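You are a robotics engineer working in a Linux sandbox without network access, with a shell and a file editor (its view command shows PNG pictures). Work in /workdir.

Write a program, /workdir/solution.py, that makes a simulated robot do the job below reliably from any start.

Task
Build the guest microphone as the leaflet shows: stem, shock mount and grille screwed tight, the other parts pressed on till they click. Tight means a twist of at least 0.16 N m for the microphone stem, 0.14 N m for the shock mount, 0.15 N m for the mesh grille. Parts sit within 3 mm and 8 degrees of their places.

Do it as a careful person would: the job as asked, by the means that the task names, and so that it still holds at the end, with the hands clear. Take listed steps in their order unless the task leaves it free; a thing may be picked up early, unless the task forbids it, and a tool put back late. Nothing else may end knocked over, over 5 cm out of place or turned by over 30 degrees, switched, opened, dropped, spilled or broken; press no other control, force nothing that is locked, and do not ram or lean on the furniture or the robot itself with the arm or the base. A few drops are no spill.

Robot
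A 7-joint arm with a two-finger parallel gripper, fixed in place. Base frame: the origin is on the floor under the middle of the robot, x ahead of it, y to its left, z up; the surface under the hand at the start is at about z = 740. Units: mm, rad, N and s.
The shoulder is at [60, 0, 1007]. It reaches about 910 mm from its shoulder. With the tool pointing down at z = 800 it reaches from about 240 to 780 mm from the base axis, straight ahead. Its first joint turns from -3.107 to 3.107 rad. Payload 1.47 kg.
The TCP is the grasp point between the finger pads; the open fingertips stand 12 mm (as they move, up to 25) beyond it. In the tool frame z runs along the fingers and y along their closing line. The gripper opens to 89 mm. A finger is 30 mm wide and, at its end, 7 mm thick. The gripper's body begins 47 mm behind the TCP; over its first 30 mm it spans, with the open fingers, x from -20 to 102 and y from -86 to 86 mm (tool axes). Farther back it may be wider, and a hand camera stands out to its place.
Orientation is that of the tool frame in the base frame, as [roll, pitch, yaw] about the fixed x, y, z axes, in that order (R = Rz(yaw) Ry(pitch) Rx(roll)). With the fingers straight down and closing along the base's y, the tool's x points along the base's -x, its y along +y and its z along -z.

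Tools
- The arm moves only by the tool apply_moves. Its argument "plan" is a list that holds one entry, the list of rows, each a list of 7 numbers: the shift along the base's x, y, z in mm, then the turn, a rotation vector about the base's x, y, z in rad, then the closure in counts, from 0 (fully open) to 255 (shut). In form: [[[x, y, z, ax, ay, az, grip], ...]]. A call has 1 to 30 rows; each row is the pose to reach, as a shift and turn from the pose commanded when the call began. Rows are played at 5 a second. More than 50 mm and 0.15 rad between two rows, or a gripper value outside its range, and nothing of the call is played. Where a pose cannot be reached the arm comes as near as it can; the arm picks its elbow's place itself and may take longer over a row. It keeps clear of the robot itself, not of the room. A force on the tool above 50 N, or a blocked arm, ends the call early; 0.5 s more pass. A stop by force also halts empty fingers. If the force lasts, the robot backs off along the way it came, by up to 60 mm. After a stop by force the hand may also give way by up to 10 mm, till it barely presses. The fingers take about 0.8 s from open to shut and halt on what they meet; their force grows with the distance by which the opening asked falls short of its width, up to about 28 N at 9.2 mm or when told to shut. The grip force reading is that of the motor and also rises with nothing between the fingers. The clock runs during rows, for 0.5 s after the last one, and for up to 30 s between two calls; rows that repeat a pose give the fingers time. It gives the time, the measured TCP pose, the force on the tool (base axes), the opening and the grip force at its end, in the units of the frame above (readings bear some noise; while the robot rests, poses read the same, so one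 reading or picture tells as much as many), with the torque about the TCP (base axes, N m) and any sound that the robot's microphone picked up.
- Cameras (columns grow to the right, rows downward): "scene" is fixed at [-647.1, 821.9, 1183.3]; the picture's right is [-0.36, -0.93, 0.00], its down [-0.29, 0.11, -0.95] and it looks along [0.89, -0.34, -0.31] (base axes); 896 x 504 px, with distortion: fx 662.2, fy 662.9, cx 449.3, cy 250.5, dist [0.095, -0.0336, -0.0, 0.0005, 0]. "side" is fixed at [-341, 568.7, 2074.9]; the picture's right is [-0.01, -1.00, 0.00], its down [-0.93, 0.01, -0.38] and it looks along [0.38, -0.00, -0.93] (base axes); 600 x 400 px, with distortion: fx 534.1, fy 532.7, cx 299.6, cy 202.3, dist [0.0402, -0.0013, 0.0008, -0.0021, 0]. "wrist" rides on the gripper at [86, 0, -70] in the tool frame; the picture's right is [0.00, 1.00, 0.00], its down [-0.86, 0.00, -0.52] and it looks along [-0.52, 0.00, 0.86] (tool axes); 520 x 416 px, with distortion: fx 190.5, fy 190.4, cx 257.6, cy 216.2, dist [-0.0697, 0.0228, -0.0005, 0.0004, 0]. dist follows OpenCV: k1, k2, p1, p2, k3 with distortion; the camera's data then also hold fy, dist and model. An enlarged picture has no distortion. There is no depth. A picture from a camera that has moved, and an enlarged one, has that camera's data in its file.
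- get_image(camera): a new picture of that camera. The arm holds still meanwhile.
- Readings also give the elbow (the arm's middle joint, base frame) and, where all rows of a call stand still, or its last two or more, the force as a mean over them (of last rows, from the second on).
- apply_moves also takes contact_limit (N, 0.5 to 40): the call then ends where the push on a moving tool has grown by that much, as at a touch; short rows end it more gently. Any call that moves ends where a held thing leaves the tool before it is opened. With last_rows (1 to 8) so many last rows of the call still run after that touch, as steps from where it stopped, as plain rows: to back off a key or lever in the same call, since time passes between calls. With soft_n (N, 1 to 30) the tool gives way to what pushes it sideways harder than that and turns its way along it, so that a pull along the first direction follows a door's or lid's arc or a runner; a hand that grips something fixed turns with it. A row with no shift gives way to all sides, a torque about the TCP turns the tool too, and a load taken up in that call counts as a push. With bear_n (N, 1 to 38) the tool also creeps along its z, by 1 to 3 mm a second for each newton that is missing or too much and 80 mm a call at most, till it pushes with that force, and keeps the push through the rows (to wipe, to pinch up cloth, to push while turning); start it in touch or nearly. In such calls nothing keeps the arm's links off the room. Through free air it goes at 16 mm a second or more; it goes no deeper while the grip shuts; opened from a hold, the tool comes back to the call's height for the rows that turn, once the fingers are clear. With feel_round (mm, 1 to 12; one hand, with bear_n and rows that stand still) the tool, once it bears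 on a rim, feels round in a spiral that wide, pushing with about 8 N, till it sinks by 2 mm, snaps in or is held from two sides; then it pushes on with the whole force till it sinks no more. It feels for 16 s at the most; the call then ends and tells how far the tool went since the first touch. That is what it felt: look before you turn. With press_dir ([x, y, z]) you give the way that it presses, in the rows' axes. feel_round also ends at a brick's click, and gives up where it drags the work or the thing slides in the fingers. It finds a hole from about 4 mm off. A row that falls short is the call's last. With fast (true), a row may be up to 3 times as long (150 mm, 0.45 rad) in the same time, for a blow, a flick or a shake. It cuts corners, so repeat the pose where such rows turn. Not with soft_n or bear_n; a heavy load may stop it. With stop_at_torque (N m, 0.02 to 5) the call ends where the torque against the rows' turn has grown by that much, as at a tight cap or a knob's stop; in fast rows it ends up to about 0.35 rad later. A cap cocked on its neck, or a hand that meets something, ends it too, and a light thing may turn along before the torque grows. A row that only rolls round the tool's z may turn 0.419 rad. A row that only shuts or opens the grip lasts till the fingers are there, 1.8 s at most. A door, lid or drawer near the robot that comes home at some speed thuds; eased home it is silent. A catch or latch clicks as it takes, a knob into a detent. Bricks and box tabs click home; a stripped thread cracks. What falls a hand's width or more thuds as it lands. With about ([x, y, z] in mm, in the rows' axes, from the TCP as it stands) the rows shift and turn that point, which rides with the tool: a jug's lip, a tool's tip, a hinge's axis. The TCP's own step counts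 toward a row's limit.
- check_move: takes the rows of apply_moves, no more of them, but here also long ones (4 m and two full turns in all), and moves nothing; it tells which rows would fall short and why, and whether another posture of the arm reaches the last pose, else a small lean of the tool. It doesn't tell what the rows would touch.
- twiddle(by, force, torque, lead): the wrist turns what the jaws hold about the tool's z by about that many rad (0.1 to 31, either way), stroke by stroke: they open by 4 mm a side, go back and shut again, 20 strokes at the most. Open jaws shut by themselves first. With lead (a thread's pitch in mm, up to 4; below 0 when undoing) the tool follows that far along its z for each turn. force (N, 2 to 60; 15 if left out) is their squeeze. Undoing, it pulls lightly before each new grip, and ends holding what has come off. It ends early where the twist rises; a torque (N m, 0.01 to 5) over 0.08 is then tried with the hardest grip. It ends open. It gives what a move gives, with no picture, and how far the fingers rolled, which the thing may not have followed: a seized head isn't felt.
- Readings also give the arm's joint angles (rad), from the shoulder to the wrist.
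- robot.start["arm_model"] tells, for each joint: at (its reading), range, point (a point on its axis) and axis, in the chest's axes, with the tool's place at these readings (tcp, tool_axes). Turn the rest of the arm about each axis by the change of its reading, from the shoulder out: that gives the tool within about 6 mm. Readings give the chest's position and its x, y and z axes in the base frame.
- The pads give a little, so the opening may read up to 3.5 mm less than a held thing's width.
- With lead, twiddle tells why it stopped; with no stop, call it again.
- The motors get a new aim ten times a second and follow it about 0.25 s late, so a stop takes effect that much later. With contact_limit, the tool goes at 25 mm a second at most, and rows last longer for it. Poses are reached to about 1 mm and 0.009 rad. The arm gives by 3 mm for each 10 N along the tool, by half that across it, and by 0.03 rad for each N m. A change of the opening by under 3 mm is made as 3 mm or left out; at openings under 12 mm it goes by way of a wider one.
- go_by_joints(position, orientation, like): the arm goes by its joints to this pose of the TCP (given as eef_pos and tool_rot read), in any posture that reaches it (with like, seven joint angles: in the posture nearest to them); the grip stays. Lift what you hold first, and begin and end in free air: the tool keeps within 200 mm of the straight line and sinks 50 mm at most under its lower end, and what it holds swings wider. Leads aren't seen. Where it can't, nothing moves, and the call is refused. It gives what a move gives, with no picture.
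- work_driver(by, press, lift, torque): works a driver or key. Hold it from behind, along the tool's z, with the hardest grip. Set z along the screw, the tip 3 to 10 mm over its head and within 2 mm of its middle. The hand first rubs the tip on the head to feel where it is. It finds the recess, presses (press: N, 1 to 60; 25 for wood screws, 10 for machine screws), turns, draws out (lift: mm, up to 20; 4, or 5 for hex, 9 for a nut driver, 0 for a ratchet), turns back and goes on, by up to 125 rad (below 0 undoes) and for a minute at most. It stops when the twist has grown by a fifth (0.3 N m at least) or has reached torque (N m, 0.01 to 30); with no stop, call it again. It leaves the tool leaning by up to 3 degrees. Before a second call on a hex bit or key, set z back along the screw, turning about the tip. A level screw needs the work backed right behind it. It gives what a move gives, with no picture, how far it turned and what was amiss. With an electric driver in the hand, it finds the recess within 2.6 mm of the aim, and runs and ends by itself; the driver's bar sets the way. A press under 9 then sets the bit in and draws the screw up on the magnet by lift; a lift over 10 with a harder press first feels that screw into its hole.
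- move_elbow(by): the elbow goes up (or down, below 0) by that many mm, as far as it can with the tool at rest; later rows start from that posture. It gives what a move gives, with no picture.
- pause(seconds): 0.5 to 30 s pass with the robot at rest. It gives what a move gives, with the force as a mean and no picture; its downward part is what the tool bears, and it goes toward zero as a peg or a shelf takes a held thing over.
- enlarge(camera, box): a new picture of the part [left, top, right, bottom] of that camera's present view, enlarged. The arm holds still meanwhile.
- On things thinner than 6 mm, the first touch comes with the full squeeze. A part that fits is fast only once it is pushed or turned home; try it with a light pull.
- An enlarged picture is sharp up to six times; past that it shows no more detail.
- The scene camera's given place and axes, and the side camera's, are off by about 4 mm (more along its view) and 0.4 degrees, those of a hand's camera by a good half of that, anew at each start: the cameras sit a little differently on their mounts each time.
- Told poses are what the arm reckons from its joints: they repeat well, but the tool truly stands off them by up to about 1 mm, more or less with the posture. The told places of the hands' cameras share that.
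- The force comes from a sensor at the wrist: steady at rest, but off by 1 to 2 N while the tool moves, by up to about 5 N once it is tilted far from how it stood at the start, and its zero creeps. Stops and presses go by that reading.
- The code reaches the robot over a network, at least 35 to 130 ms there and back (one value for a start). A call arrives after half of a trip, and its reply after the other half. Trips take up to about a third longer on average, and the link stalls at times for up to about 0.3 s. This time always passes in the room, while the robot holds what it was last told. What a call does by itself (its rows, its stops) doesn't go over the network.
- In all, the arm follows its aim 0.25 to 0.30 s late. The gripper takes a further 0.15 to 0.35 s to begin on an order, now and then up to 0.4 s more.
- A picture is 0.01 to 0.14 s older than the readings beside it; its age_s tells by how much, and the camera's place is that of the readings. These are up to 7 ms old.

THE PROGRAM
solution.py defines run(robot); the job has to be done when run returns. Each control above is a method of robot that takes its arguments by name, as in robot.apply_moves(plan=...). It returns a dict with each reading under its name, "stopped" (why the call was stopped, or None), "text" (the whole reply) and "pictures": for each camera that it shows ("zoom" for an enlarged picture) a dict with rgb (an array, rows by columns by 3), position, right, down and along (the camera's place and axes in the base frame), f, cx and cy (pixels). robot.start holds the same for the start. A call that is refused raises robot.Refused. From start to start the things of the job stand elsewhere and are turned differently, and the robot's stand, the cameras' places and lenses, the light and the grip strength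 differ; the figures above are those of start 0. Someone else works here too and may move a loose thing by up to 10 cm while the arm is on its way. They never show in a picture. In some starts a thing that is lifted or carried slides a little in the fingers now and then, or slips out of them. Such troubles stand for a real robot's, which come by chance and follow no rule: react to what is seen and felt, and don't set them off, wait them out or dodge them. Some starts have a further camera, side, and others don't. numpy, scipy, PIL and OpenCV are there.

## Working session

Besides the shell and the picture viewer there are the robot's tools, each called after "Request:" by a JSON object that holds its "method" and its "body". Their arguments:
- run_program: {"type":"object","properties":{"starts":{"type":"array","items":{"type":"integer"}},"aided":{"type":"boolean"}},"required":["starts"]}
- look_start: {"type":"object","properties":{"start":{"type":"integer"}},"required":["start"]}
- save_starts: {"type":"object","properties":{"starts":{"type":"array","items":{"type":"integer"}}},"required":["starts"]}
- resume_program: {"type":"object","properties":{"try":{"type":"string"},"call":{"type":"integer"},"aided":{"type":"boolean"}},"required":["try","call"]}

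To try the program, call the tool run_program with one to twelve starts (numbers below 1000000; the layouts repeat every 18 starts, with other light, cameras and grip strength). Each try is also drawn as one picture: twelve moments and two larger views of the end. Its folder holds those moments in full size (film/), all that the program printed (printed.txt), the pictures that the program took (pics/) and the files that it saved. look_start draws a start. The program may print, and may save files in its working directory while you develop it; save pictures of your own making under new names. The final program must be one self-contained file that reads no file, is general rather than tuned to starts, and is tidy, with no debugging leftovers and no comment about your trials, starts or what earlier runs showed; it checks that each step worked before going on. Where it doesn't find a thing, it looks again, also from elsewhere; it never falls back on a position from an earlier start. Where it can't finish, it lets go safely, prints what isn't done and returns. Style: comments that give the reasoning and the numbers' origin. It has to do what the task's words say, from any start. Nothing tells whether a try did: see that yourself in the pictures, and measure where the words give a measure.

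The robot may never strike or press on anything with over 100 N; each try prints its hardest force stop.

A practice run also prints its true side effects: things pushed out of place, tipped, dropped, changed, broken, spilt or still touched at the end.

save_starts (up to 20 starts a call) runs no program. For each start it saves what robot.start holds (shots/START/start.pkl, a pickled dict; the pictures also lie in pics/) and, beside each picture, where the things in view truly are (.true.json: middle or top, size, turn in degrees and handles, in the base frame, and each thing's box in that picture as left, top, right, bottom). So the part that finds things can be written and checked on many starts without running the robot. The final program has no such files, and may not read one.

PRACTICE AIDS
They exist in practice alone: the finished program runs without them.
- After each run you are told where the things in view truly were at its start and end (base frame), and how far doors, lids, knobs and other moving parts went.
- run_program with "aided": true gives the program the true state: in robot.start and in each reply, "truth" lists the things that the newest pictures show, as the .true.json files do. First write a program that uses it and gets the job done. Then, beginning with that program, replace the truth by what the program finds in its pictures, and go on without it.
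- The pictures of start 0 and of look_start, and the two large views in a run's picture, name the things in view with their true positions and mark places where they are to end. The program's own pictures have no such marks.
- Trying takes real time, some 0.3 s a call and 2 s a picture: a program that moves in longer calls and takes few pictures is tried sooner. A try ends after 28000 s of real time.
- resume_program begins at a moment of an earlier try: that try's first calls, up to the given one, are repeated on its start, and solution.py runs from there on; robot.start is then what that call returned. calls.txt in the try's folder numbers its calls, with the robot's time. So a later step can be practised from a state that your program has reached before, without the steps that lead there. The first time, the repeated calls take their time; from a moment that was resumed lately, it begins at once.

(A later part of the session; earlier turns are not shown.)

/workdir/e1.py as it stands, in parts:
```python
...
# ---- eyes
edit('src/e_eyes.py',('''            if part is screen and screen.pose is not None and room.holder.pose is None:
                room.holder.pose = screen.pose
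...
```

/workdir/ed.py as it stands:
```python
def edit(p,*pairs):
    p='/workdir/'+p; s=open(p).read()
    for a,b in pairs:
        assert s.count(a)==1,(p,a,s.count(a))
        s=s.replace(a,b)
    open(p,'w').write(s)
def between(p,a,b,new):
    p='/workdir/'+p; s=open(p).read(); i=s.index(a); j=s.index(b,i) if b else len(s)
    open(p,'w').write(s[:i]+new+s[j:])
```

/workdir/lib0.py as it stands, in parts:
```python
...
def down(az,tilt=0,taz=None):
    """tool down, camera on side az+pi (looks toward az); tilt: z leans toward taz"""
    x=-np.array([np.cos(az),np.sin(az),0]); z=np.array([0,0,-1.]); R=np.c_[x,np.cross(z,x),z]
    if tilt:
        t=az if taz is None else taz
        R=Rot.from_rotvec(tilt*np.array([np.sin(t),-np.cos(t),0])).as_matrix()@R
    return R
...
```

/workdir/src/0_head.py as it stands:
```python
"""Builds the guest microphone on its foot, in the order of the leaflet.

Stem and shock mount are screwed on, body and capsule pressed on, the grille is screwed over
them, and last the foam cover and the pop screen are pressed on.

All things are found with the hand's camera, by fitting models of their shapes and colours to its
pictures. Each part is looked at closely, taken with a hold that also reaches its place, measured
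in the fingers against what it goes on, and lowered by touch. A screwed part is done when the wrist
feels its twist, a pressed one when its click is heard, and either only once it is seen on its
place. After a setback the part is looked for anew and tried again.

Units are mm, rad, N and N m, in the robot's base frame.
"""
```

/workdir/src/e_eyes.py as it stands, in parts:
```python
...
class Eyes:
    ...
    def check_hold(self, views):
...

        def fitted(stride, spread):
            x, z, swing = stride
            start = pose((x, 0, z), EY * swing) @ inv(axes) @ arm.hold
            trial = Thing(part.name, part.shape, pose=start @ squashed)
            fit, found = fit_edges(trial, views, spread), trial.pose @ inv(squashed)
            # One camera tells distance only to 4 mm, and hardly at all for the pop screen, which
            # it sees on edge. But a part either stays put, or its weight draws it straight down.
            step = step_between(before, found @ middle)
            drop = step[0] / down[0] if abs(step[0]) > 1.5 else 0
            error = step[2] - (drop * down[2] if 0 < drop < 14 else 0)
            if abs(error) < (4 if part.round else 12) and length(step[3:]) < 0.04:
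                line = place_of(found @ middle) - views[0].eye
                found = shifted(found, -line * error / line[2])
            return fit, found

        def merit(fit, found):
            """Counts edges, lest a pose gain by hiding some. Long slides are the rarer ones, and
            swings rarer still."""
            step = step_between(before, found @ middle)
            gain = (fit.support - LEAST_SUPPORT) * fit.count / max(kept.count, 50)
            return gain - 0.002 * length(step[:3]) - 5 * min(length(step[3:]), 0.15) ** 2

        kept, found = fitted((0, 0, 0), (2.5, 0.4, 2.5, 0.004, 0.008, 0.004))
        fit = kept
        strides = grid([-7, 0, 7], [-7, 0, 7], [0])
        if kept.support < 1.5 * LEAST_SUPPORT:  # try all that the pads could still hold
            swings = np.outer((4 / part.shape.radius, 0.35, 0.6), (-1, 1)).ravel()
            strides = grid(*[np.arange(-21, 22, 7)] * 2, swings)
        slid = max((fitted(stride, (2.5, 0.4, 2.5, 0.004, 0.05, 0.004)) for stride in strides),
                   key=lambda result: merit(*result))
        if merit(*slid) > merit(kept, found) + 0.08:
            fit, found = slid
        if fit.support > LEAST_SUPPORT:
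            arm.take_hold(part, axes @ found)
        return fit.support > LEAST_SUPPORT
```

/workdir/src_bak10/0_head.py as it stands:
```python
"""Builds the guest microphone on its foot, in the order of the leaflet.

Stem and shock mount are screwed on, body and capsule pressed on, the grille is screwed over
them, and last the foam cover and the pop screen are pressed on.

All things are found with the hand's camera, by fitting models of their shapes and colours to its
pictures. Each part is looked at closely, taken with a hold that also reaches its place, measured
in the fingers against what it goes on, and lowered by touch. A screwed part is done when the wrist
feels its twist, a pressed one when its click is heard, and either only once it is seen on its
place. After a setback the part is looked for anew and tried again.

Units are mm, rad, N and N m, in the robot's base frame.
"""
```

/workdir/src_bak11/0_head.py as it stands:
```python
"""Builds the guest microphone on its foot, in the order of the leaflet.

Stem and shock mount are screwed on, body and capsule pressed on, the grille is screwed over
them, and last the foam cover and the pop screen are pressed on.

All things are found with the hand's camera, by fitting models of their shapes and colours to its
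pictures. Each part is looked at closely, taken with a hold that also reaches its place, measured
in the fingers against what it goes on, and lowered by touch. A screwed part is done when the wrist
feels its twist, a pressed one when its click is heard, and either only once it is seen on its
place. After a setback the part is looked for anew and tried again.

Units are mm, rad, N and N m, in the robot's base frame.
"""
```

```bash
cat /workdir/t45.out
```

```text
hold 106 old [0.46 0.53 0.65] err [ 1.3   0.01 -1.57] [0.97 0.53 0.52]
hold 106 new [0.46 0.53 0.65] err [ 1.3   0.01 -1.57] [0.97 0.53 0.52]
insert foam 111 old [0.15 0.18 0.36] err [ 0.14  0.51 -0.55] [0.93 0.89 0.51]
pick mesh 50 old [0.45 0.48 0.54] err [0.46 0.15 0.43] [0.83 0.74 0.5 ]
screw mesh 56 old [0.49 0.51 0.56] err [0.38 0.8  1.52] [0.76 0.76 0.34]
== grille
0 24 unseen 0 wrong 0 big swing 0 lat [0.8 1.7] cpu 0.4 []
s6 24 unseen 0 wrong 0 big swing 0 lat [0.8 1.7] cpu 5.2 []
s9 24 unseen 0 wrong 0 big swing 0 lat [0.8 1.7] cpu 8.7 []
s12 24 unseen 0 wrong 4 big swing 0 lat [0.8 5.7] cpu 8.7 [(6.1, 7.2, -3.5), (6.0, 8.6, -3.4), (6.9, 8.4, -2.3), (5.1, 6.7, -2.6)]
== stem
0 26 unseen 0 wrong 0 big swing 0 lat [0.9 1.6] cpu 0.3 []
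s6 26 unseen 0 wrong 0 big swing 0 lat [1.  1.6] cpu 0.9 []
s9 26 unseen 0 wrong 1 big swing 0 lat [1.  1.6] cpu 3.2 [(1.6, 6.2, 0.1)]
s12 26 unseen 0 wrong 0 big swing 0 lat [0.9 1.6] cpu 5.8 []
== mount
0 23 unseen 0 wrong 0 big swing 0 lat [1.  1.6] cpu 0.4 []
s6 23 unseen 0 wrong 0 big swing 0 lat [1.  1.7] cpu 8.1 []
s9 23 unseen 0 wrong 2 big swing 0 lat [1.1 4.1] cpu 10.1 [(10.3, -2.9, 0.8), (8.9, -0.1, 0.1)]
s12 23 unseen 0 wrong 1 big swing 0 lat [1.  1.9] cpu 9.6 [(2.1, 2.5, 4.8)]
== body
0 23 unseen 0 wrong 0 big swing 0 lat [0.8 2. ] cpu 0.5 []
s6 23 unseen 0 wrong 0 big swing 0 lat [1.  2.1] cpu 1.2 []
s9 23 unseen 0 wrong 0 big swing 0 lat [1.1 2. ] cpu 2.9 []
s12 23 unseen 0 wrong 2 big swing 0 lat [1.2 2.4] cpu 3.5 [(2.2, 9.0, -0.0), (2.4, 17.1, -0.3)]
== capsule
0 24 unseen 0 wrong 0 big swing 0 lat [0.7 1.3] cpu 0.2 []
s6 24 unseen 0 wrong 0 big swing 0 lat [0.8 1.2] cpu 0.2 []
s9 24 unseen 0 wrong 10 big swing 8 lat [1.2 3.4] cpu 2.4 [(3.0, 2.9, -11.2), (3.8, 4.2, -11.2), (1.9, 3.7, -10.7), (2.4, 2.3, -11.3)]
s12 24 unseen 0 wrong 17 big swing 11 lat [1.2 2.6] cpu 3.9 [(2.0, 1.6, -10.3), (2.6, 3.1, -8.7), (1.4, 1.7, -10.1), (2.5, 4.3, -11.5)]
== foam
0 35 unseen 0 wrong 0 big swing 0 lat [1.2 1.9] cpu 0.4 []
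s6 35 unseen 0 wrong 2 big swing 0 lat [1.5 2.6] cpu 1.0 [(2.7, -1.3, -6.6), (2.6, -1.3, -6.2)]
s9 35 unseen 0 wrong 13 big swing 0 lat [1.6 3.6] cpu 1.8 [(1.6, -0.7, -4.2), (1.6, 0.0, 4.2), (3.2, 7.2, 0.0), (1.7, -1.2, -5.9)]
s12 35 unseen 0 wrong 14 big swing 0 lat [1.4 3.7] cpu 2.9 [(0.8, -1.5, 4.6), (3.1, 7.2, 0.0), (0.7, -0.4, -5.5), (1.0, -0.2, 5.6)]
== screen
0 24 unseen 0 wrong 0 big swing 0 lat [1.2 1.9] cpu 0.6 []
s6 24 unseen 0 wrong 1 big swing 0 lat [1.2 2.3] cpu 0.6 [(3.1, 6.6, 0.1)]
s9 24 unseen 0 wrong 1 big swing 0 lat [1.2 2.1] cpu 0.6 [(1.6, 6.3, -0.2)]
s12 24 unseen 0 wrong 2 big swing 0 lat [1.2 2.1] cpu 0.6 [(1.6, 7.5, -0.1), (0.9, 6.1, 0.2)]
```

```bash
cd /workdir && python - <<'E'
from ed import *
edit('src/e_eyes.py',
("""        def fitted(stride, spread):
            x, z, swing = stride
""","""        def fitted(x, z, swing, swing_spread):
            spread = (2.5, 0.4, 2.5, 0.004, swing_spread, 0.004)
"""),
("if 0 < drop < 14 else 0)","if 0 < drop < 18 else 0)"),
("""        kept, found = fitted((0, 0, 0), (2.5, 0.4, 2.5, 0.004, 0.008, 0.004))
""","""        kept, found = fitted(0, 0, 0, 0.008)
"""),
("""        slid = max((fitted(stride, (2.5, 0.4, 2.5, 0.004, 0.05, 0.004)) for stride in strides),
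                   key=lambda result: merit(*result))
""","""        results = [fitted(drop * down[0], drop * down[2], 0, 0.008) for drop in (4, 8, 12, 16)]
        results += [fitted(*stride, 0.05) for stride in strides]
        slid = max(results, key=lambda result: merit(*result))
"""))
E
export OMP_NUM_THREADS=1 && (for p in capsule foam grille body mount screen stem; do echo == $p; python t45.py $p 7 0,s9,s12 | cut -c1-170; done) > t45.out 2>&1; cat t45.out
```

```text
Still running in the background as job /tmp/bash_jobs.1000/369743159575 (pid 31041).
```

```bash
cat /workdir/t45.out
```

```text
== capsule
0 24 unseen 0 wrong 0 big swing 0 lat [0.7 1.3] cpu 0.3 []
s9 24 unseen 0 wrong 0 big swing 0 lat [0.8 1.2] cpu 2.4 []
s12 24 unseen 0 wrong 0 big swing 0 lat [0.8 1.2] cpu 3.7 []
== foam
0 35 unseen 0 wrong 0 big swing 0 lat [1.2 1.9] cpu 0.5 []
s9 35 unseen 0 wrong 4 big swing 0 lat [1.4 3.6] cpu 1.8 [(3.2, 7.2, 0.0), (3.7, 6.6, 0.0), (4.4, 8.4, 0.0), (4.8, 7.0, 0.0)]
s12 35 unseen 0 wrong 5 big swing 0 lat [1.4 3.7] cpu 3.0 [(3.1, 7.2, 0.0), (4.1, 7.4, 0.0), (6.1, 6.6, 0.0), (5.4, 10.7, -0.0)]
== grille
0 24 unseen 0 wrong 0 big swing 0 lat [0.8 1.7] cpu 0.5 []
s9 24 unseen 0 wrong 0 big swing 0 lat [0.8 1.7] cpu 8.2 []
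s12 24 unseen 0 wrong 0 big swing 0 lat [0.8 1.7] cpu 8.2 []
== body
0 23 unseen 0 wrong 0 big swing 0 lat [0.8 2. ] cpu 0.7 []
s9 23 unseen 0 wrong 0 big swing 0 lat [1.1 2. ] cpu 2.8 []
s12 23 unseen 0 wrong 0 big swing 0 lat [1.  1.9] cpu 3.4 []
== mount
0 23 unseen 0 wrong 0 big swing 0 lat [1.  1.6] cpu 0.5 []
s9 23 unseen 0 wrong 0 big swing 0 lat [1.  1.7] cpu 10.3 []
s12 23 unseen 0 wrong 0 big swing 0 lat [1.  1.7] cpu 9.4 []
== screen
0 24 unseen 0 wrong 0 big swing 0 lat [1.2 1.9] cpu 0.9 []
s9 24 unseen 0 wrong 0 big swing 0 lat [1.2 2.1] cpu 0.9 []
s12 24 unseen 0 wrong 1 big swing 0 lat [1.2 2.1] cpu 0.9 [(0.9, 6.1, 0.2)]
== stem
0 26 unseen 0 wrong 0 big swing 0 lat [0.9 1.6] cpu 0.5 []
s9 26 unseen 0 wrong 0 big swing 0 lat [1.  1.7] cpu 3.2 []
s12 26 unseen 0 wrong 0 big swing 0 lat [0.9 1.6] cpu 5.9 []
```

```bash
cd /workdir && awk 'length>100 {print FILENAME": "FNR}' src/*.py; wc -l src/*.py; ls; cat mk.sh
```

```text
   14 src/0_head.py
  109 src/a_geometry.py
  328 src/b_things.py
  337 src/c_arm.py
  328 src/d_vision.py
  346 src/e_eyes.py
  448 src/f_job.py
 1910 total
__pycache__
cal.pkl
col.pkl
collect.py
d0.txt
d1.txt
data.py
dev.py
dims.py
dims2.py
e1.py
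ed.py
ev.sh
exp.sh
harness.py
lay.py
lg.sh
lib0.py
meas.py
mk.sh
mont.py
o0.txt
o1.txt
pics
poses.pkl
runs
shots
showdata.py
solution.py
spinfix.py
src
src_bak10
src_bak11
src_bak2
src_bak3
src_bak4
src_bak5
src_bak6
src_bak7
src_bak8
src_bak9
src_pivot_draft
start0
summ.py
survey.py
t1.py
t10.py
t11.py
t12.out
t12.py
t13.py
t14.py
t15.py
t16.py
t17.py
t18.py
t19.pkl
t19.py
t2.py
t2.txt
t20.pkl
t20.py
t21.py
t22.py
t23.py
t24.py
t25.py
t26.py
t27.py
t28.py
t29.py
t3.py
t30.pkl
t30.py
t31.py
t32.py
t33.py
t34.py
t35.py
t36.py
t37.py
t38.py
t39.py
t4.py
t40.py
t41.py
t42.py
t43.py
t44.py
t45.out
t45.py
t46.py
t47.py
t48.py
t49.py
t5.py
t50.py
t6.py
t7.py
t8.py
t9.py
v
v1.jpg
x1.py
x2.py
x3.py
x4.py
#!/bin/bash
# mk.sh dev|final
cd /workdir
if [ "$1" = final ]; then cat src/0_head.py src/[a-z]_*.py > solution.py; else cat src/[a-z]_*.py harness.py > solution.py; fi
python -m py_compile solution.py
```

```bash
cd /workdir && cp -r src src_bak12 && ./mk.sh dev && cat src/0_head.py src/a_geometry.py src/b_things.py
```

```text
"""Builds the guest microphone on its foot, in the order of the leaflet.

Stem and shock mount are screwed on, body and capsule pressed on, the grille is screwed over
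them, and last the foam cover and the pop screen are pressed on.

All things are found with the hand's camera, by fitting models of their shapes and colours to its
pictures. Each part is looked at closely, taken with a hold that also reaches its place, measured
in the fingers against what it goes on, and lowered by touch. A screwed part is done when the wrist
feels its twist, a pressed one when its click is heard, and either only once it is seen on its
place. After a setback the part is looked for anew and tried again.

Units are mm, rad, N and N m, in the robot's base frame.
"""

from collections import Counter, namedtuple
from contextlib import suppress
from copy import copy
from dataclasses import dataclass
from functools import cached_property
from itertools import product

import cv2
import numpy as np
from numpy.linalg import inv
from scipy.spatial.transform import Rotation


class Setback(Exception):
    """A step did not work out; the caller may look again and retry."""


class Cramped(Setback):
    """The arm stopped short of the robot's own body."""


class Slipped(Setback):
    """The part has left the fingers."""


# ----------------------------------------------------------------------------------------------
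# Poses: 4 x 4 matrices in mm, one or a stack of them
# ----------------------------------------------------------------------------------------------

EX, EY, UP = np.eye(3)


def pose(position=(0, 0, 0), turn=(0, 0, 0)):
    """The pose at a position, turned by a rotation vector."""
    position, turn = np.broadcast_arrays(np.asarray(position, float), np.asarray(turn, float))
    result = np.zeros(position.shape[:-1] + (4, 4))
    matrices = Rotation.from_rotvec(np.array(turn).reshape(-1, 3)).as_matrix()
    result[..., :3, :3] = matrices.reshape(turn.shape + (3,))
    result[..., :3, 3] = position
    result[..., 3, 3] = 1
    return result


def turned(axis, angles):
    return pose(turn=np.multiply.outer(angles, axis))


def shifted(frame, shift):
    return pose(shift) @ frame


def place_of(frame):
    return frame[..., :3, 3]


def axis_of(frame):
    return frame[..., :3, 2]


def heading_of(frame):
    return np.arctan2(frame[..., 1, 0], frame[..., 0, 0])


def tilt_of(frame):
    return np.arccos(np.clip(frame[..., 2, 2], -1, 1))


def carry(frame, points):
    """Points given in a frame (or in each of a stack of frames), in the frame's parent."""
    return points @ np.swapaxes(frame[..., :3, :3], -1, -2) + frame[..., None, :3, 3]


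def step_between(start, end):
    """Shift and rotation vector, in the base's axes, that lead from one pose to another."""
    turn = end[..., :3, :3] @ np.swapaxes(start[..., :3, :3], -1, -2)
    vector = Rotation.from_matrix(turn.reshape(-1, 3, 3)).as_rotvec().reshape(turn.shape[:-1])
    return np.concatenate([place_of(end) - place_of(start), vector], axis=-1)


def stepped(start, step):
    result = pose(turn=step[..., 3:]) @ start
    result[..., :3, 3] = place_of(start) + step[..., :3]
    return result


def length(vectors):
    return np.linalg.norm(vectors, axis=-1)


def unit(vectors):
    return vectors / np.maximum(length(vectors), 1e-9)[..., None]


def wrapped(angles):
    return (angles + np.pi) % (2 * np.pi) - np.pi


def full_circle(count):
    return np.arange(count) * 2 * np.pi / count


def grid(*axes):
    return np.stack(np.meshgrid(*axes, indexing="ij"), axis=-1).reshape(-1, len(axes))


def midpoints(span, spacing):
    """Evenly spread fractions of a span, about one for each spacing."""
    count = max(1, round(span / spacing))
    return (np.arange(count) + 0.5) / count


# ----------------------------------------------------------------------------------------------
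# Shapes: one description serves to see a thing and to keep clear of it
# ----------------------------------------------------------------------------------------------

BOARD, WOOD, STEEL, BLACK, GREY, WHITE, BLUE, GOLD, ORANGE, CAVITY = range(10)


class Loft:
    """A rectangular core (none, for a round thing), swept up z with a changing radius round it.

    The profile lists (radius, height, colour of the surface that ends there), from the middle of
    the underside to the middle of the top. A hole is drawn as a dark disc over its mouth.
    """

    def __init__(self, profile, core=(0, 0), at=(0, 0, 0), turn=(0, 0, 0)):
        self.frame, self.core = pose(at, turn), np.array(core, float)
        self.corners = np.array([(0, profile[0][1])] + [corner[:2] for corner in profile], float)
        self.colours = [corner[2] for corner in profile]
        self.inner, self.outward = self._ring()
        along = unit(np.diff(self.corners, axis=0))
        self.normals = [self.outward * rise - UP * spread for spread, rise in along]

    def moved(self, shift):
        other = copy(self)
        other.frame = shifted(self.frame, shift)
        return other

    def _ring(self):
        """Points round the core, and the outward direction at each."""
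        inner, angles = [], []
        signs = np.array([[1, 1], [-1, 1], [-1, -1], [1, -1], [1, 1]])
        for quarter, (here, onward) in enumerate(zip(signs * self.core, signs[1:] * self.core)):
            side = np.linspace(here, onward, int(length(onward - here) / 2) + 1)[1:]
            inner += [here] * 17 + list(side)
            angles += list(quarter + np.arange(17) / 16) + [quarter + 1] * len(side)
        angles, flat = np.array(angles) * np.pi / 2, np.zeros(len(angles))
        return np.c_[inner, flat], np.c_[np.cos(angles), np.sin(angles), flat]

    def _rim(self, index):
        radius, height = self.corners[index]
        return self.inner * (radius > 0) + self.outward * radius + UP * height

    def _rows(self, band, spacing):
        low, high = self._rim(band), self._rim(band + 1)
        return [low + (high - low) * t for t in midpoints(length(high - low).max(), spacing)]

    @staticmethod
    def _thinned(row, spacing):
        along = np.append(0, np.cumsum(length(np.diff(row, axis=0))))
        return np.searchsorted(along, midpoints(along[-1], spacing) * along[-1])

    def _placed(self, points, directions, *numbers):
        columns = [carry(self.frame, points)] + [d @ self.frame[:3, :3].T for d in directions]
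        return np.column_stack(columns + [np.broadcast_to(n, len(points)) for n in numbers])

    def spots(self, spacing):
        """Surface samples as rows of point, normal, colour and area."""
        for band, colour in enumerate(self.colours):
            rows = self._rows(band, spacing)
            width = length(self._rim(band + 1) - self._rim(band)).mean() / len(rows)
            for row in rows:
                keep = self._thinned(row, spacing)
                area = width * length(np.diff(row, axis=0)).sum() / len(keep)
                yield self._placed(row[keep], [self.normals[band][keep]], colour, area)

    def edges(self, spacing):
        """Edge samples as rows of point, tangent, the two faces' normals, and whether the edge
        shows as a line when it is not on the outline."""
        for index in range(1, len(self.colours)):
            rim, below, above = self._rim(index), self.normals[index - 1], self.normals[index]
            keep = self._thinned(rim, min(spacing, 0.35 * (self.corners[index, 0] + self.core[0])))
            marked = self.colours[index - 1] != self.colours[index] or below[0] @ above[0] < 0.3
            tangents = np.cross(UP, self.outward[keep])
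            yield self._placed(rim[keep], [tangents, below[keep], above[keep]], marked)
        for band, normals in enumerate(self.normals):
            if self.corners[band + 1, 1] - self.corners[band, 1] > 2.5:  # a wall can be an outline
                bends = length(np.roll(normals, -1, axis=0) - normals) > 1e-6
                tangents = unit(self._rim(band + 1) - self._rim(band))[bends]
                faces = [normals[bends], np.roll(normals, -1, axis=0)[bends]]
                for row in self._rows(band, spacing):
                    yield self._placed(row[bends], [tangents, *faces], False)

    def distance(self, points):
        """Distance from the solid, below zero inside it."""
        local = carry(inv(self.frame), points)
        beyond = np.abs(local[:, :2]) - self.core
        radial = length(np.maximum(beyond, 0)) + np.minimum(beyond.max(1), 0)
        least = np.full(len(points), np.inf)
        for (r0, z0), (r1, z1) in zip(self.corners, self.corners[1:]):
            if z1 > z0:
                height = np.clip(local[:, 2], z0, z1)
                aside = radial - np.interp(height, (z0, z1), (r0, r1))
                over = local[:, 2] - height
                least = np.minimum(least, np.where(over, np.hypot(aside.clip(0), over), aside))
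        return least


def block(size, colour, top=None, **placing):
    """A box that stands on its origin."""
    profile = [(0.2, 0, colour), (0.2, size[2], colour), (0, size[2], top or colour)]
    return Loft(profile, core=np.array(size[:2]) / 2 - 0.2, **placing)


def farthest_out(points):
    """The points that stand out in some direction; they span the outline from any side."""
    directions = np.random.default_rng(0).normal(size=(400, 3))
    return np.unique(points[np.argmax(directions @ points.T, axis=1)], axis=0)


class Shape:
    def __init__(self, *lofts, spacing=2.5, weave=0.0):
        self.lofts = lofts
        self.weave = weave  # the pitch of a wire mesh on it
        spots = np.concatenate([row for loft in lofts for row in loft.spots(spacing)])
        outside = spots[:, :3] + 0.3 * spots[:, 3:6]  # leave out what another piece covers
        spots = spots[np.min([loft.distance(outside) for loft in lofts], axis=0) > 0]
        # 300 spots, drawn by area, are enough to score a pose by its colours.
        draw = np.random.default_rng(0).choice(len(spots), 300, p=spots[:, 7] / spots[:, 7].sum())
        self.spots, self.normals = spots[draw, :3], spots[draw, 3:6]
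        self.colours = spots[draw, 6].astype(int)
        edges = [np.concatenate(list(loft.edges(spacing))) for loft in lofts]
        self.hulls = [farthest_out(rows[:, :3]) for rows in edges]
        edges = np.concatenate(edges)
        self.edges, self.tangents, self.before, self.after = np.split(edges[:, :12], 4, axis=1)
        self.marked = edges[:, 12] > 0
        self.centre = (self.edges.min(0) + self.edges.max(0)) / 2
        self.radius = length(self.edges - self.centre).max()
        self.extremes = farthest_out(self.edges)

    def distance(self, frame, points, horizon):
        """Distance of points from the shape; beyond the horizon, from the ball round it."""
        local = carry(inv(frame), points.reshape(-1, 3))
        least = length(local - self.centre) - self.radius
        near = least < horizon
        least[near] = np.min([loft.distance(local[near]) for loft in self.lofts], axis=0)
        return least.reshape(points.shape[:-1])


# ----------------------------------------------------------------------------------------------
# The things. Sizes in mm are measured from close pictures.
# ----------------------------------------------------------------------------------------------

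TABLE_Z = 740.0
BOARD_Z = 746.0
BOARD_SIZE = np.array([580.0, 260.0])
STUD_AT = np.array([28.0, 0.0, 0.0])  # on the foot
SOCKET_AT = np.array([-48.0, 0.0, 0.0])

BOARD_SHAPE = Shape(block((*BOARD_SIZE, BOARD_Z - TABLE_Z), BOARD), spacing=8)
HOLDER_SHAPE = Shape(block((32, 40, 16), GREY))
LEAFLET_SHAPE = Shape(block((420, 306, 1), WHITE, at=(0, 76.5, 132.5), turn=EX * np.pi / 3),
                      spacing=8)
FOOT_SHAPE = Shape(
    Loft([(24, 0, BLACK), (26, 4, BLACK), (26, 15, BLACK), (25, 18, BLACK), (0, 18, GREY)],
         core=(54, 26)),
    block((18, 26, 16), BLACK, top=WHITE, at=SOCKET_AT + UP * 18),
    block((4.7, 12.8, 0.05), WHITE, top=BLACK, at=SOCKET_AT + UP * 34),
    Loft([(3.75, 18, STEEL), (3.75, 28, STEEL), (3, 29, STEEL), (0, 29, WHITE)], at=STUD_AT))
STEM_SHAPE = Shape(Loft([
    (15, 0, STEEL), (15, 19.5, STEEL), (8, 19.5, STEEL), (8, 56, STEEL), (11, 56, STEEL),
    (11, 60, STEEL), (3.75, 60, STEEL), (3.75, 70, STEEL), (0, 70, STEEL)]))
MOUNT_SHAPE = Shape(Loft([
    (15, 0, BLACK), (15, 14, BLACK), (29, 14, BLACK), (29, 43, BLACK), (28, 44, BLACK),
    (23, 44, GREY), (0, 44, BLACK)]))
BODY_SHAPE = Shape(Loft([
    (19, 0, BLUE), (21, 2, BLUE), (21, 34, BLUE), (21, 36, STEEL), (21, 71, BLUE), (21, 80, STEEL),
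    (17.5, 80, BLUE), (17.5, 87, STEEL), (3.5, 87, STEEL), (3.5, 95, GOLD), (0, 95, GOLD)]))
CAPSULE_SHAPE = Shape(Loft([
    (4, 0, BLACK), (11, 0, GOLD), (11.5, 0.5, GOLD), (11.5, 21, GOLD), (10.5, 22, GOLD),
    (9, 22, GOLD), (0, 22, WHITE)]), spacing=1.8)
GRILLE_SHAPE = Shape(Loft([
    (18, 0, BLACK), (21, 0, STEEL), (21, 10.5, STEEL), (21.5, 39, GREY), (19.5, 45, STEEL),
    (0, 46, WHITE)]), weave=3.2)
FOAM_SHAPE = Shape(Loft([
    (22, 0, CAVITY), (26.7, 0, ORANGE), (28.7, 2, ORANGE), (28.7, 45, ORANGE), (28, 50, ORANGE),
    (25.7, 54.5, ORANGE), (19, 57.3, ORANGE), (0, 58, ORANGE)]))
SCREEN_SHAPE = Shape(
    block((4, 12, 16), STEEL),
    block((12.5, 16, 26.5), BLACK, at=UP * 16),
    Loft([(2.75, 42.5, STEEL), (2.75, 142, STEEL), (0, 142, STEEL)]),
    Loft([(35, -4, GREY), (39, -4, BLACK), (40, -3, BLACK), (40, 3, BLACK), (39, 4, BLACK),
          (35, 4, BLACK), (0, 4, GREY)], at=UP * 182, turn=EY * np.pi / 2))


def stances(shape, *turns):
    """The shape turned in these ways, with its middle at the origin."""
    return np.concatenate([np.reshape(turn, (-1, 4, 4)) for turn in turns]) @ pose(-shape.centre)


@dataclass(eq=False)
class Thing:
    name: str
    shape: Shape
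    stances: np.ndarray = None  # the ways in which it may be found resting, in the board's axes
    blob: float = 0.0  # radius of the patch of its colours that it makes from above
    shake: tuple = (4, 4, 3, 0.12, 0.12, 0.12)  # how far off (mm, rad) a guess at its pose may be
    pose: np.ndarray = None  # None while its place is not known

    @property
    def centre(self):
        return carry(self.pose, self.shape.centre[None])[0]


# A way to take a part: the width between the pads, the height on its axis at which they take it,
# the turns about that axis (in half turns; at 0 they close along its y), and how far the
# fingertips may reach past that point.
Grip = namedtuple("Grip", "width waist spins reaches", defaults=((0,), (12, 8.5, 5, 2.5)))


@dataclass(eq=False)
class Part(Thing):
    seat: np.ndarray = None  # where the middle of its underside belongs, on the foot
    entry: float = 0.0  # how far over that it first meets what it goes on
    rest: float = 0.0  # how far over it the part comes to rest, till it is screwed or pressed
    grips: tuple = ()  # the first is the usual one, the others are for when it lies awkwardly
    round: bool = True
    twist: float = 0.0  # that makes it tight (N m); none for a part that clicks
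    lead: float = 0.0  # of its thread
    crown: float = 0.0  # the height of the face on which fingertips can press it
    pin: float = 0.0  # the room that they leave between them there
    squeeze: float = 0.0  # the opening that holds it; shut for all but the soft foam


def round_part(name, shape, blob, seat, **facts):
    """A part that may stand, lean over an edge of the board, stand on its head or lie."""
    quarters, sixteenths = turned(UP, full_circle(4)), turned(UP, full_circle(16))
    turns = (np.eye(4), quarters @ turned(EY, 0.25), turned(EY, np.pi),
             sixteenths @ turned(EY, np.pi / 2))
    return Part(name, shape, stances(shape, *turns), blob, seat=STUD_AT + UP * seat, **facts)


def make_parts():
    """The parts in the leaflet's order. Pads reach 12 mm past the waist, which leaves the
    fingertips 4 mm or more short of what the part goes on."""
    return [
        round_part("microphone stem", STEM_SHAPE, 18, seat=18, entry=11, rest=4.5,
                   grips=(Grip(30, 16), Grip(16, 38)), twist=0.16, lead=1.25),
        round_part("shock mount", MOUNT_SHAPE, 29, seat=78, entry=10, rest=4.5,
                   grips=(Grip(58, 24),), twist=0.14, lead=1.25),
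        round_part("microphone body", BODY_SHAPE, 28, seat=96, entry=26, rest=2,
                   grips=(Grip(42, 58), Grip(42, 40), Grip(42, 20)), crown=87, pin=16),
        round_part("microphone capsule", CAPSULE_SHAPE, 12, seat=183, entry=8, rest=3,
                   grips=(Grip(23, 16),), crown=22),
        round_part("mesh grille", GRILLE_SHAPE, 21, seat=176, entry=29, rest=3.5,
                   grips=(Grip(43, 26),), twist=0.15, lead=1.0),
        round_part("foam cover", FOAM_SHAPE, 29, seat=178.5, entry=43.5, rest=2,
                   grips=(Grip(58, 42),), crown=58, squeeze=50),
        # It is taken by the faces of its disc or, if it has fallen flat, by the sides of its plug.
        Part("pop screen", SCREEN_SHAPE, stances(SCREEN_SHAPE, turned(UP, full_circle(24)[:12])),
             18, (4, 4, 0.5, 0.01, 0.01, 0.15), seat=SOCKET_AT + UP * 18.5, entry=15.5, rest=3,
             grips=(Grip(8, 206, (0.5, -0.5)), Grip(17, 31, (0, 1), (4, 1, -2))), round=False,
             crown=222),
    ]


CELL = 4.0  # of the maps from above, which cover all that the arm can reach
MAP_CORNER = np.array([-900.0, -900.0])
MAP = np.pad(grid(*[np.arange(480) * CELL] * 2) + MAP_CORNER, [(0, 0), (0, 1)]).reshape(480, 480, 3)
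CLUTTER_Z = TABLE_Z + 110  # unknown things count as this high; a heap of cloth is about 90


class Room:
    """Where things are believed to be."""

    def __init__(self):
        self.board = Thing("work board", BOARD_SHAPE)
        self.foot = Thing("microphone foot", FOOT_SHAPE)
        self.leaflet = Thing("leaflet", LEAFLET_SHAPE,
                             stances(LEAFLET_SHAPE, turned(UP, np.linspace(-0.6, 0.6, 11))), 0,
                             (15, 15, 0, 0, 0, 0.08))
        self.holder = Thing("pop screen's holder", HOLDER_SHAPE)
        # Lying flat, it is placed by the patch that its plug makes, and turned to suit the disc.
        flat = turned(UP, full_circle(72)) @ turned(EY, np.pi / 2) @ pose(-UP * 26)
        self.fallen_screen = Thing("pop screen", SCREEN_SHAPE, flat, 11,
                                   (2, 2, 2, 0.02, 0.02, 0.02))
        self.parts = make_parts()
        self.built = []  # the parts that are home
        self.clutter = np.full(MAP.shape[:2], 1000.0)  # distance from anything unknown

    def known(self, but=()):
        things = [self.foot, self.leaflet, self.holder, *self.parts]
        return [thing for thing in things if thing.pose is not None and thing not in but]

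    def home(self, part):
        return self.foot.pose @ pose(part.seat)

    def near_home(self, part):
        known = part.pose is not None and self.foot.pose is not None
        return known and length((part.centre - place_of(self.home(part)))[:2]) < 30

    def place_foot(self, frame):
        self.foot.pose = frame
        for part in self.built:
            part.pose = None if frame is None else self.home(part)

    def assembly(self):
        """The foot with all that is built on it, as one thing to look for."""
        shape = Shape(*FOOT_SHAPE.lofts,
                      *[loft.moved(part.seat) for part in self.built for loft in part.shape.lofts])
        return Thing(self.foot.name, shape, stances(shape, turned(UP, full_circle(24))), 55,
                     (10, 10, 0, 0, 0, 0.15))

    def on_board(self, points):
        """Points in the board's frame: x along it, y away from the robot."""
        return carry(inv(self.board.pose), points.reshape(-1, 3)).reshape(points.shape)

    def beyond_board(self, points):
        """How far points lie outside the board's edge; below zero over the board."""
        return (np.abs(self.on_board(points)[..., :2]) - BOARD_SIZE / 2).max(-1)

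    def height(self, points):
        """Of points over the table or the board."""
        return points[..., 2] - np.where(self.beyond_board(points) < 0, BOARD_Z, TABLE_Z)

    def settled(self, shape, poses):
        """The poses, raised or lowered till the shape rests on the table or the board."""
        return shifted(poses, -self.height(carry(poses, shape.extremes)).min(-1)[..., None] * UP)

    def distance(self, points, ignore=(), horizon=30):
        """Distance of points from the nearest thing that stands on the table or the board."""
        cells = ((points[..., :2] - MAP_CORNER) / CELL).round().astype(int).clip(0, len(MAP) - 1)
        least = np.hypot(self.clutter[cells[..., 0], cells[..., 1]],
                         (points[..., 2] - CLUTTER_Z).clip(0))
        for thing in self.known(ignore):
            least = np.minimum(least, thing.shape.distance(thing.pose, points, horizon))
        return least
```

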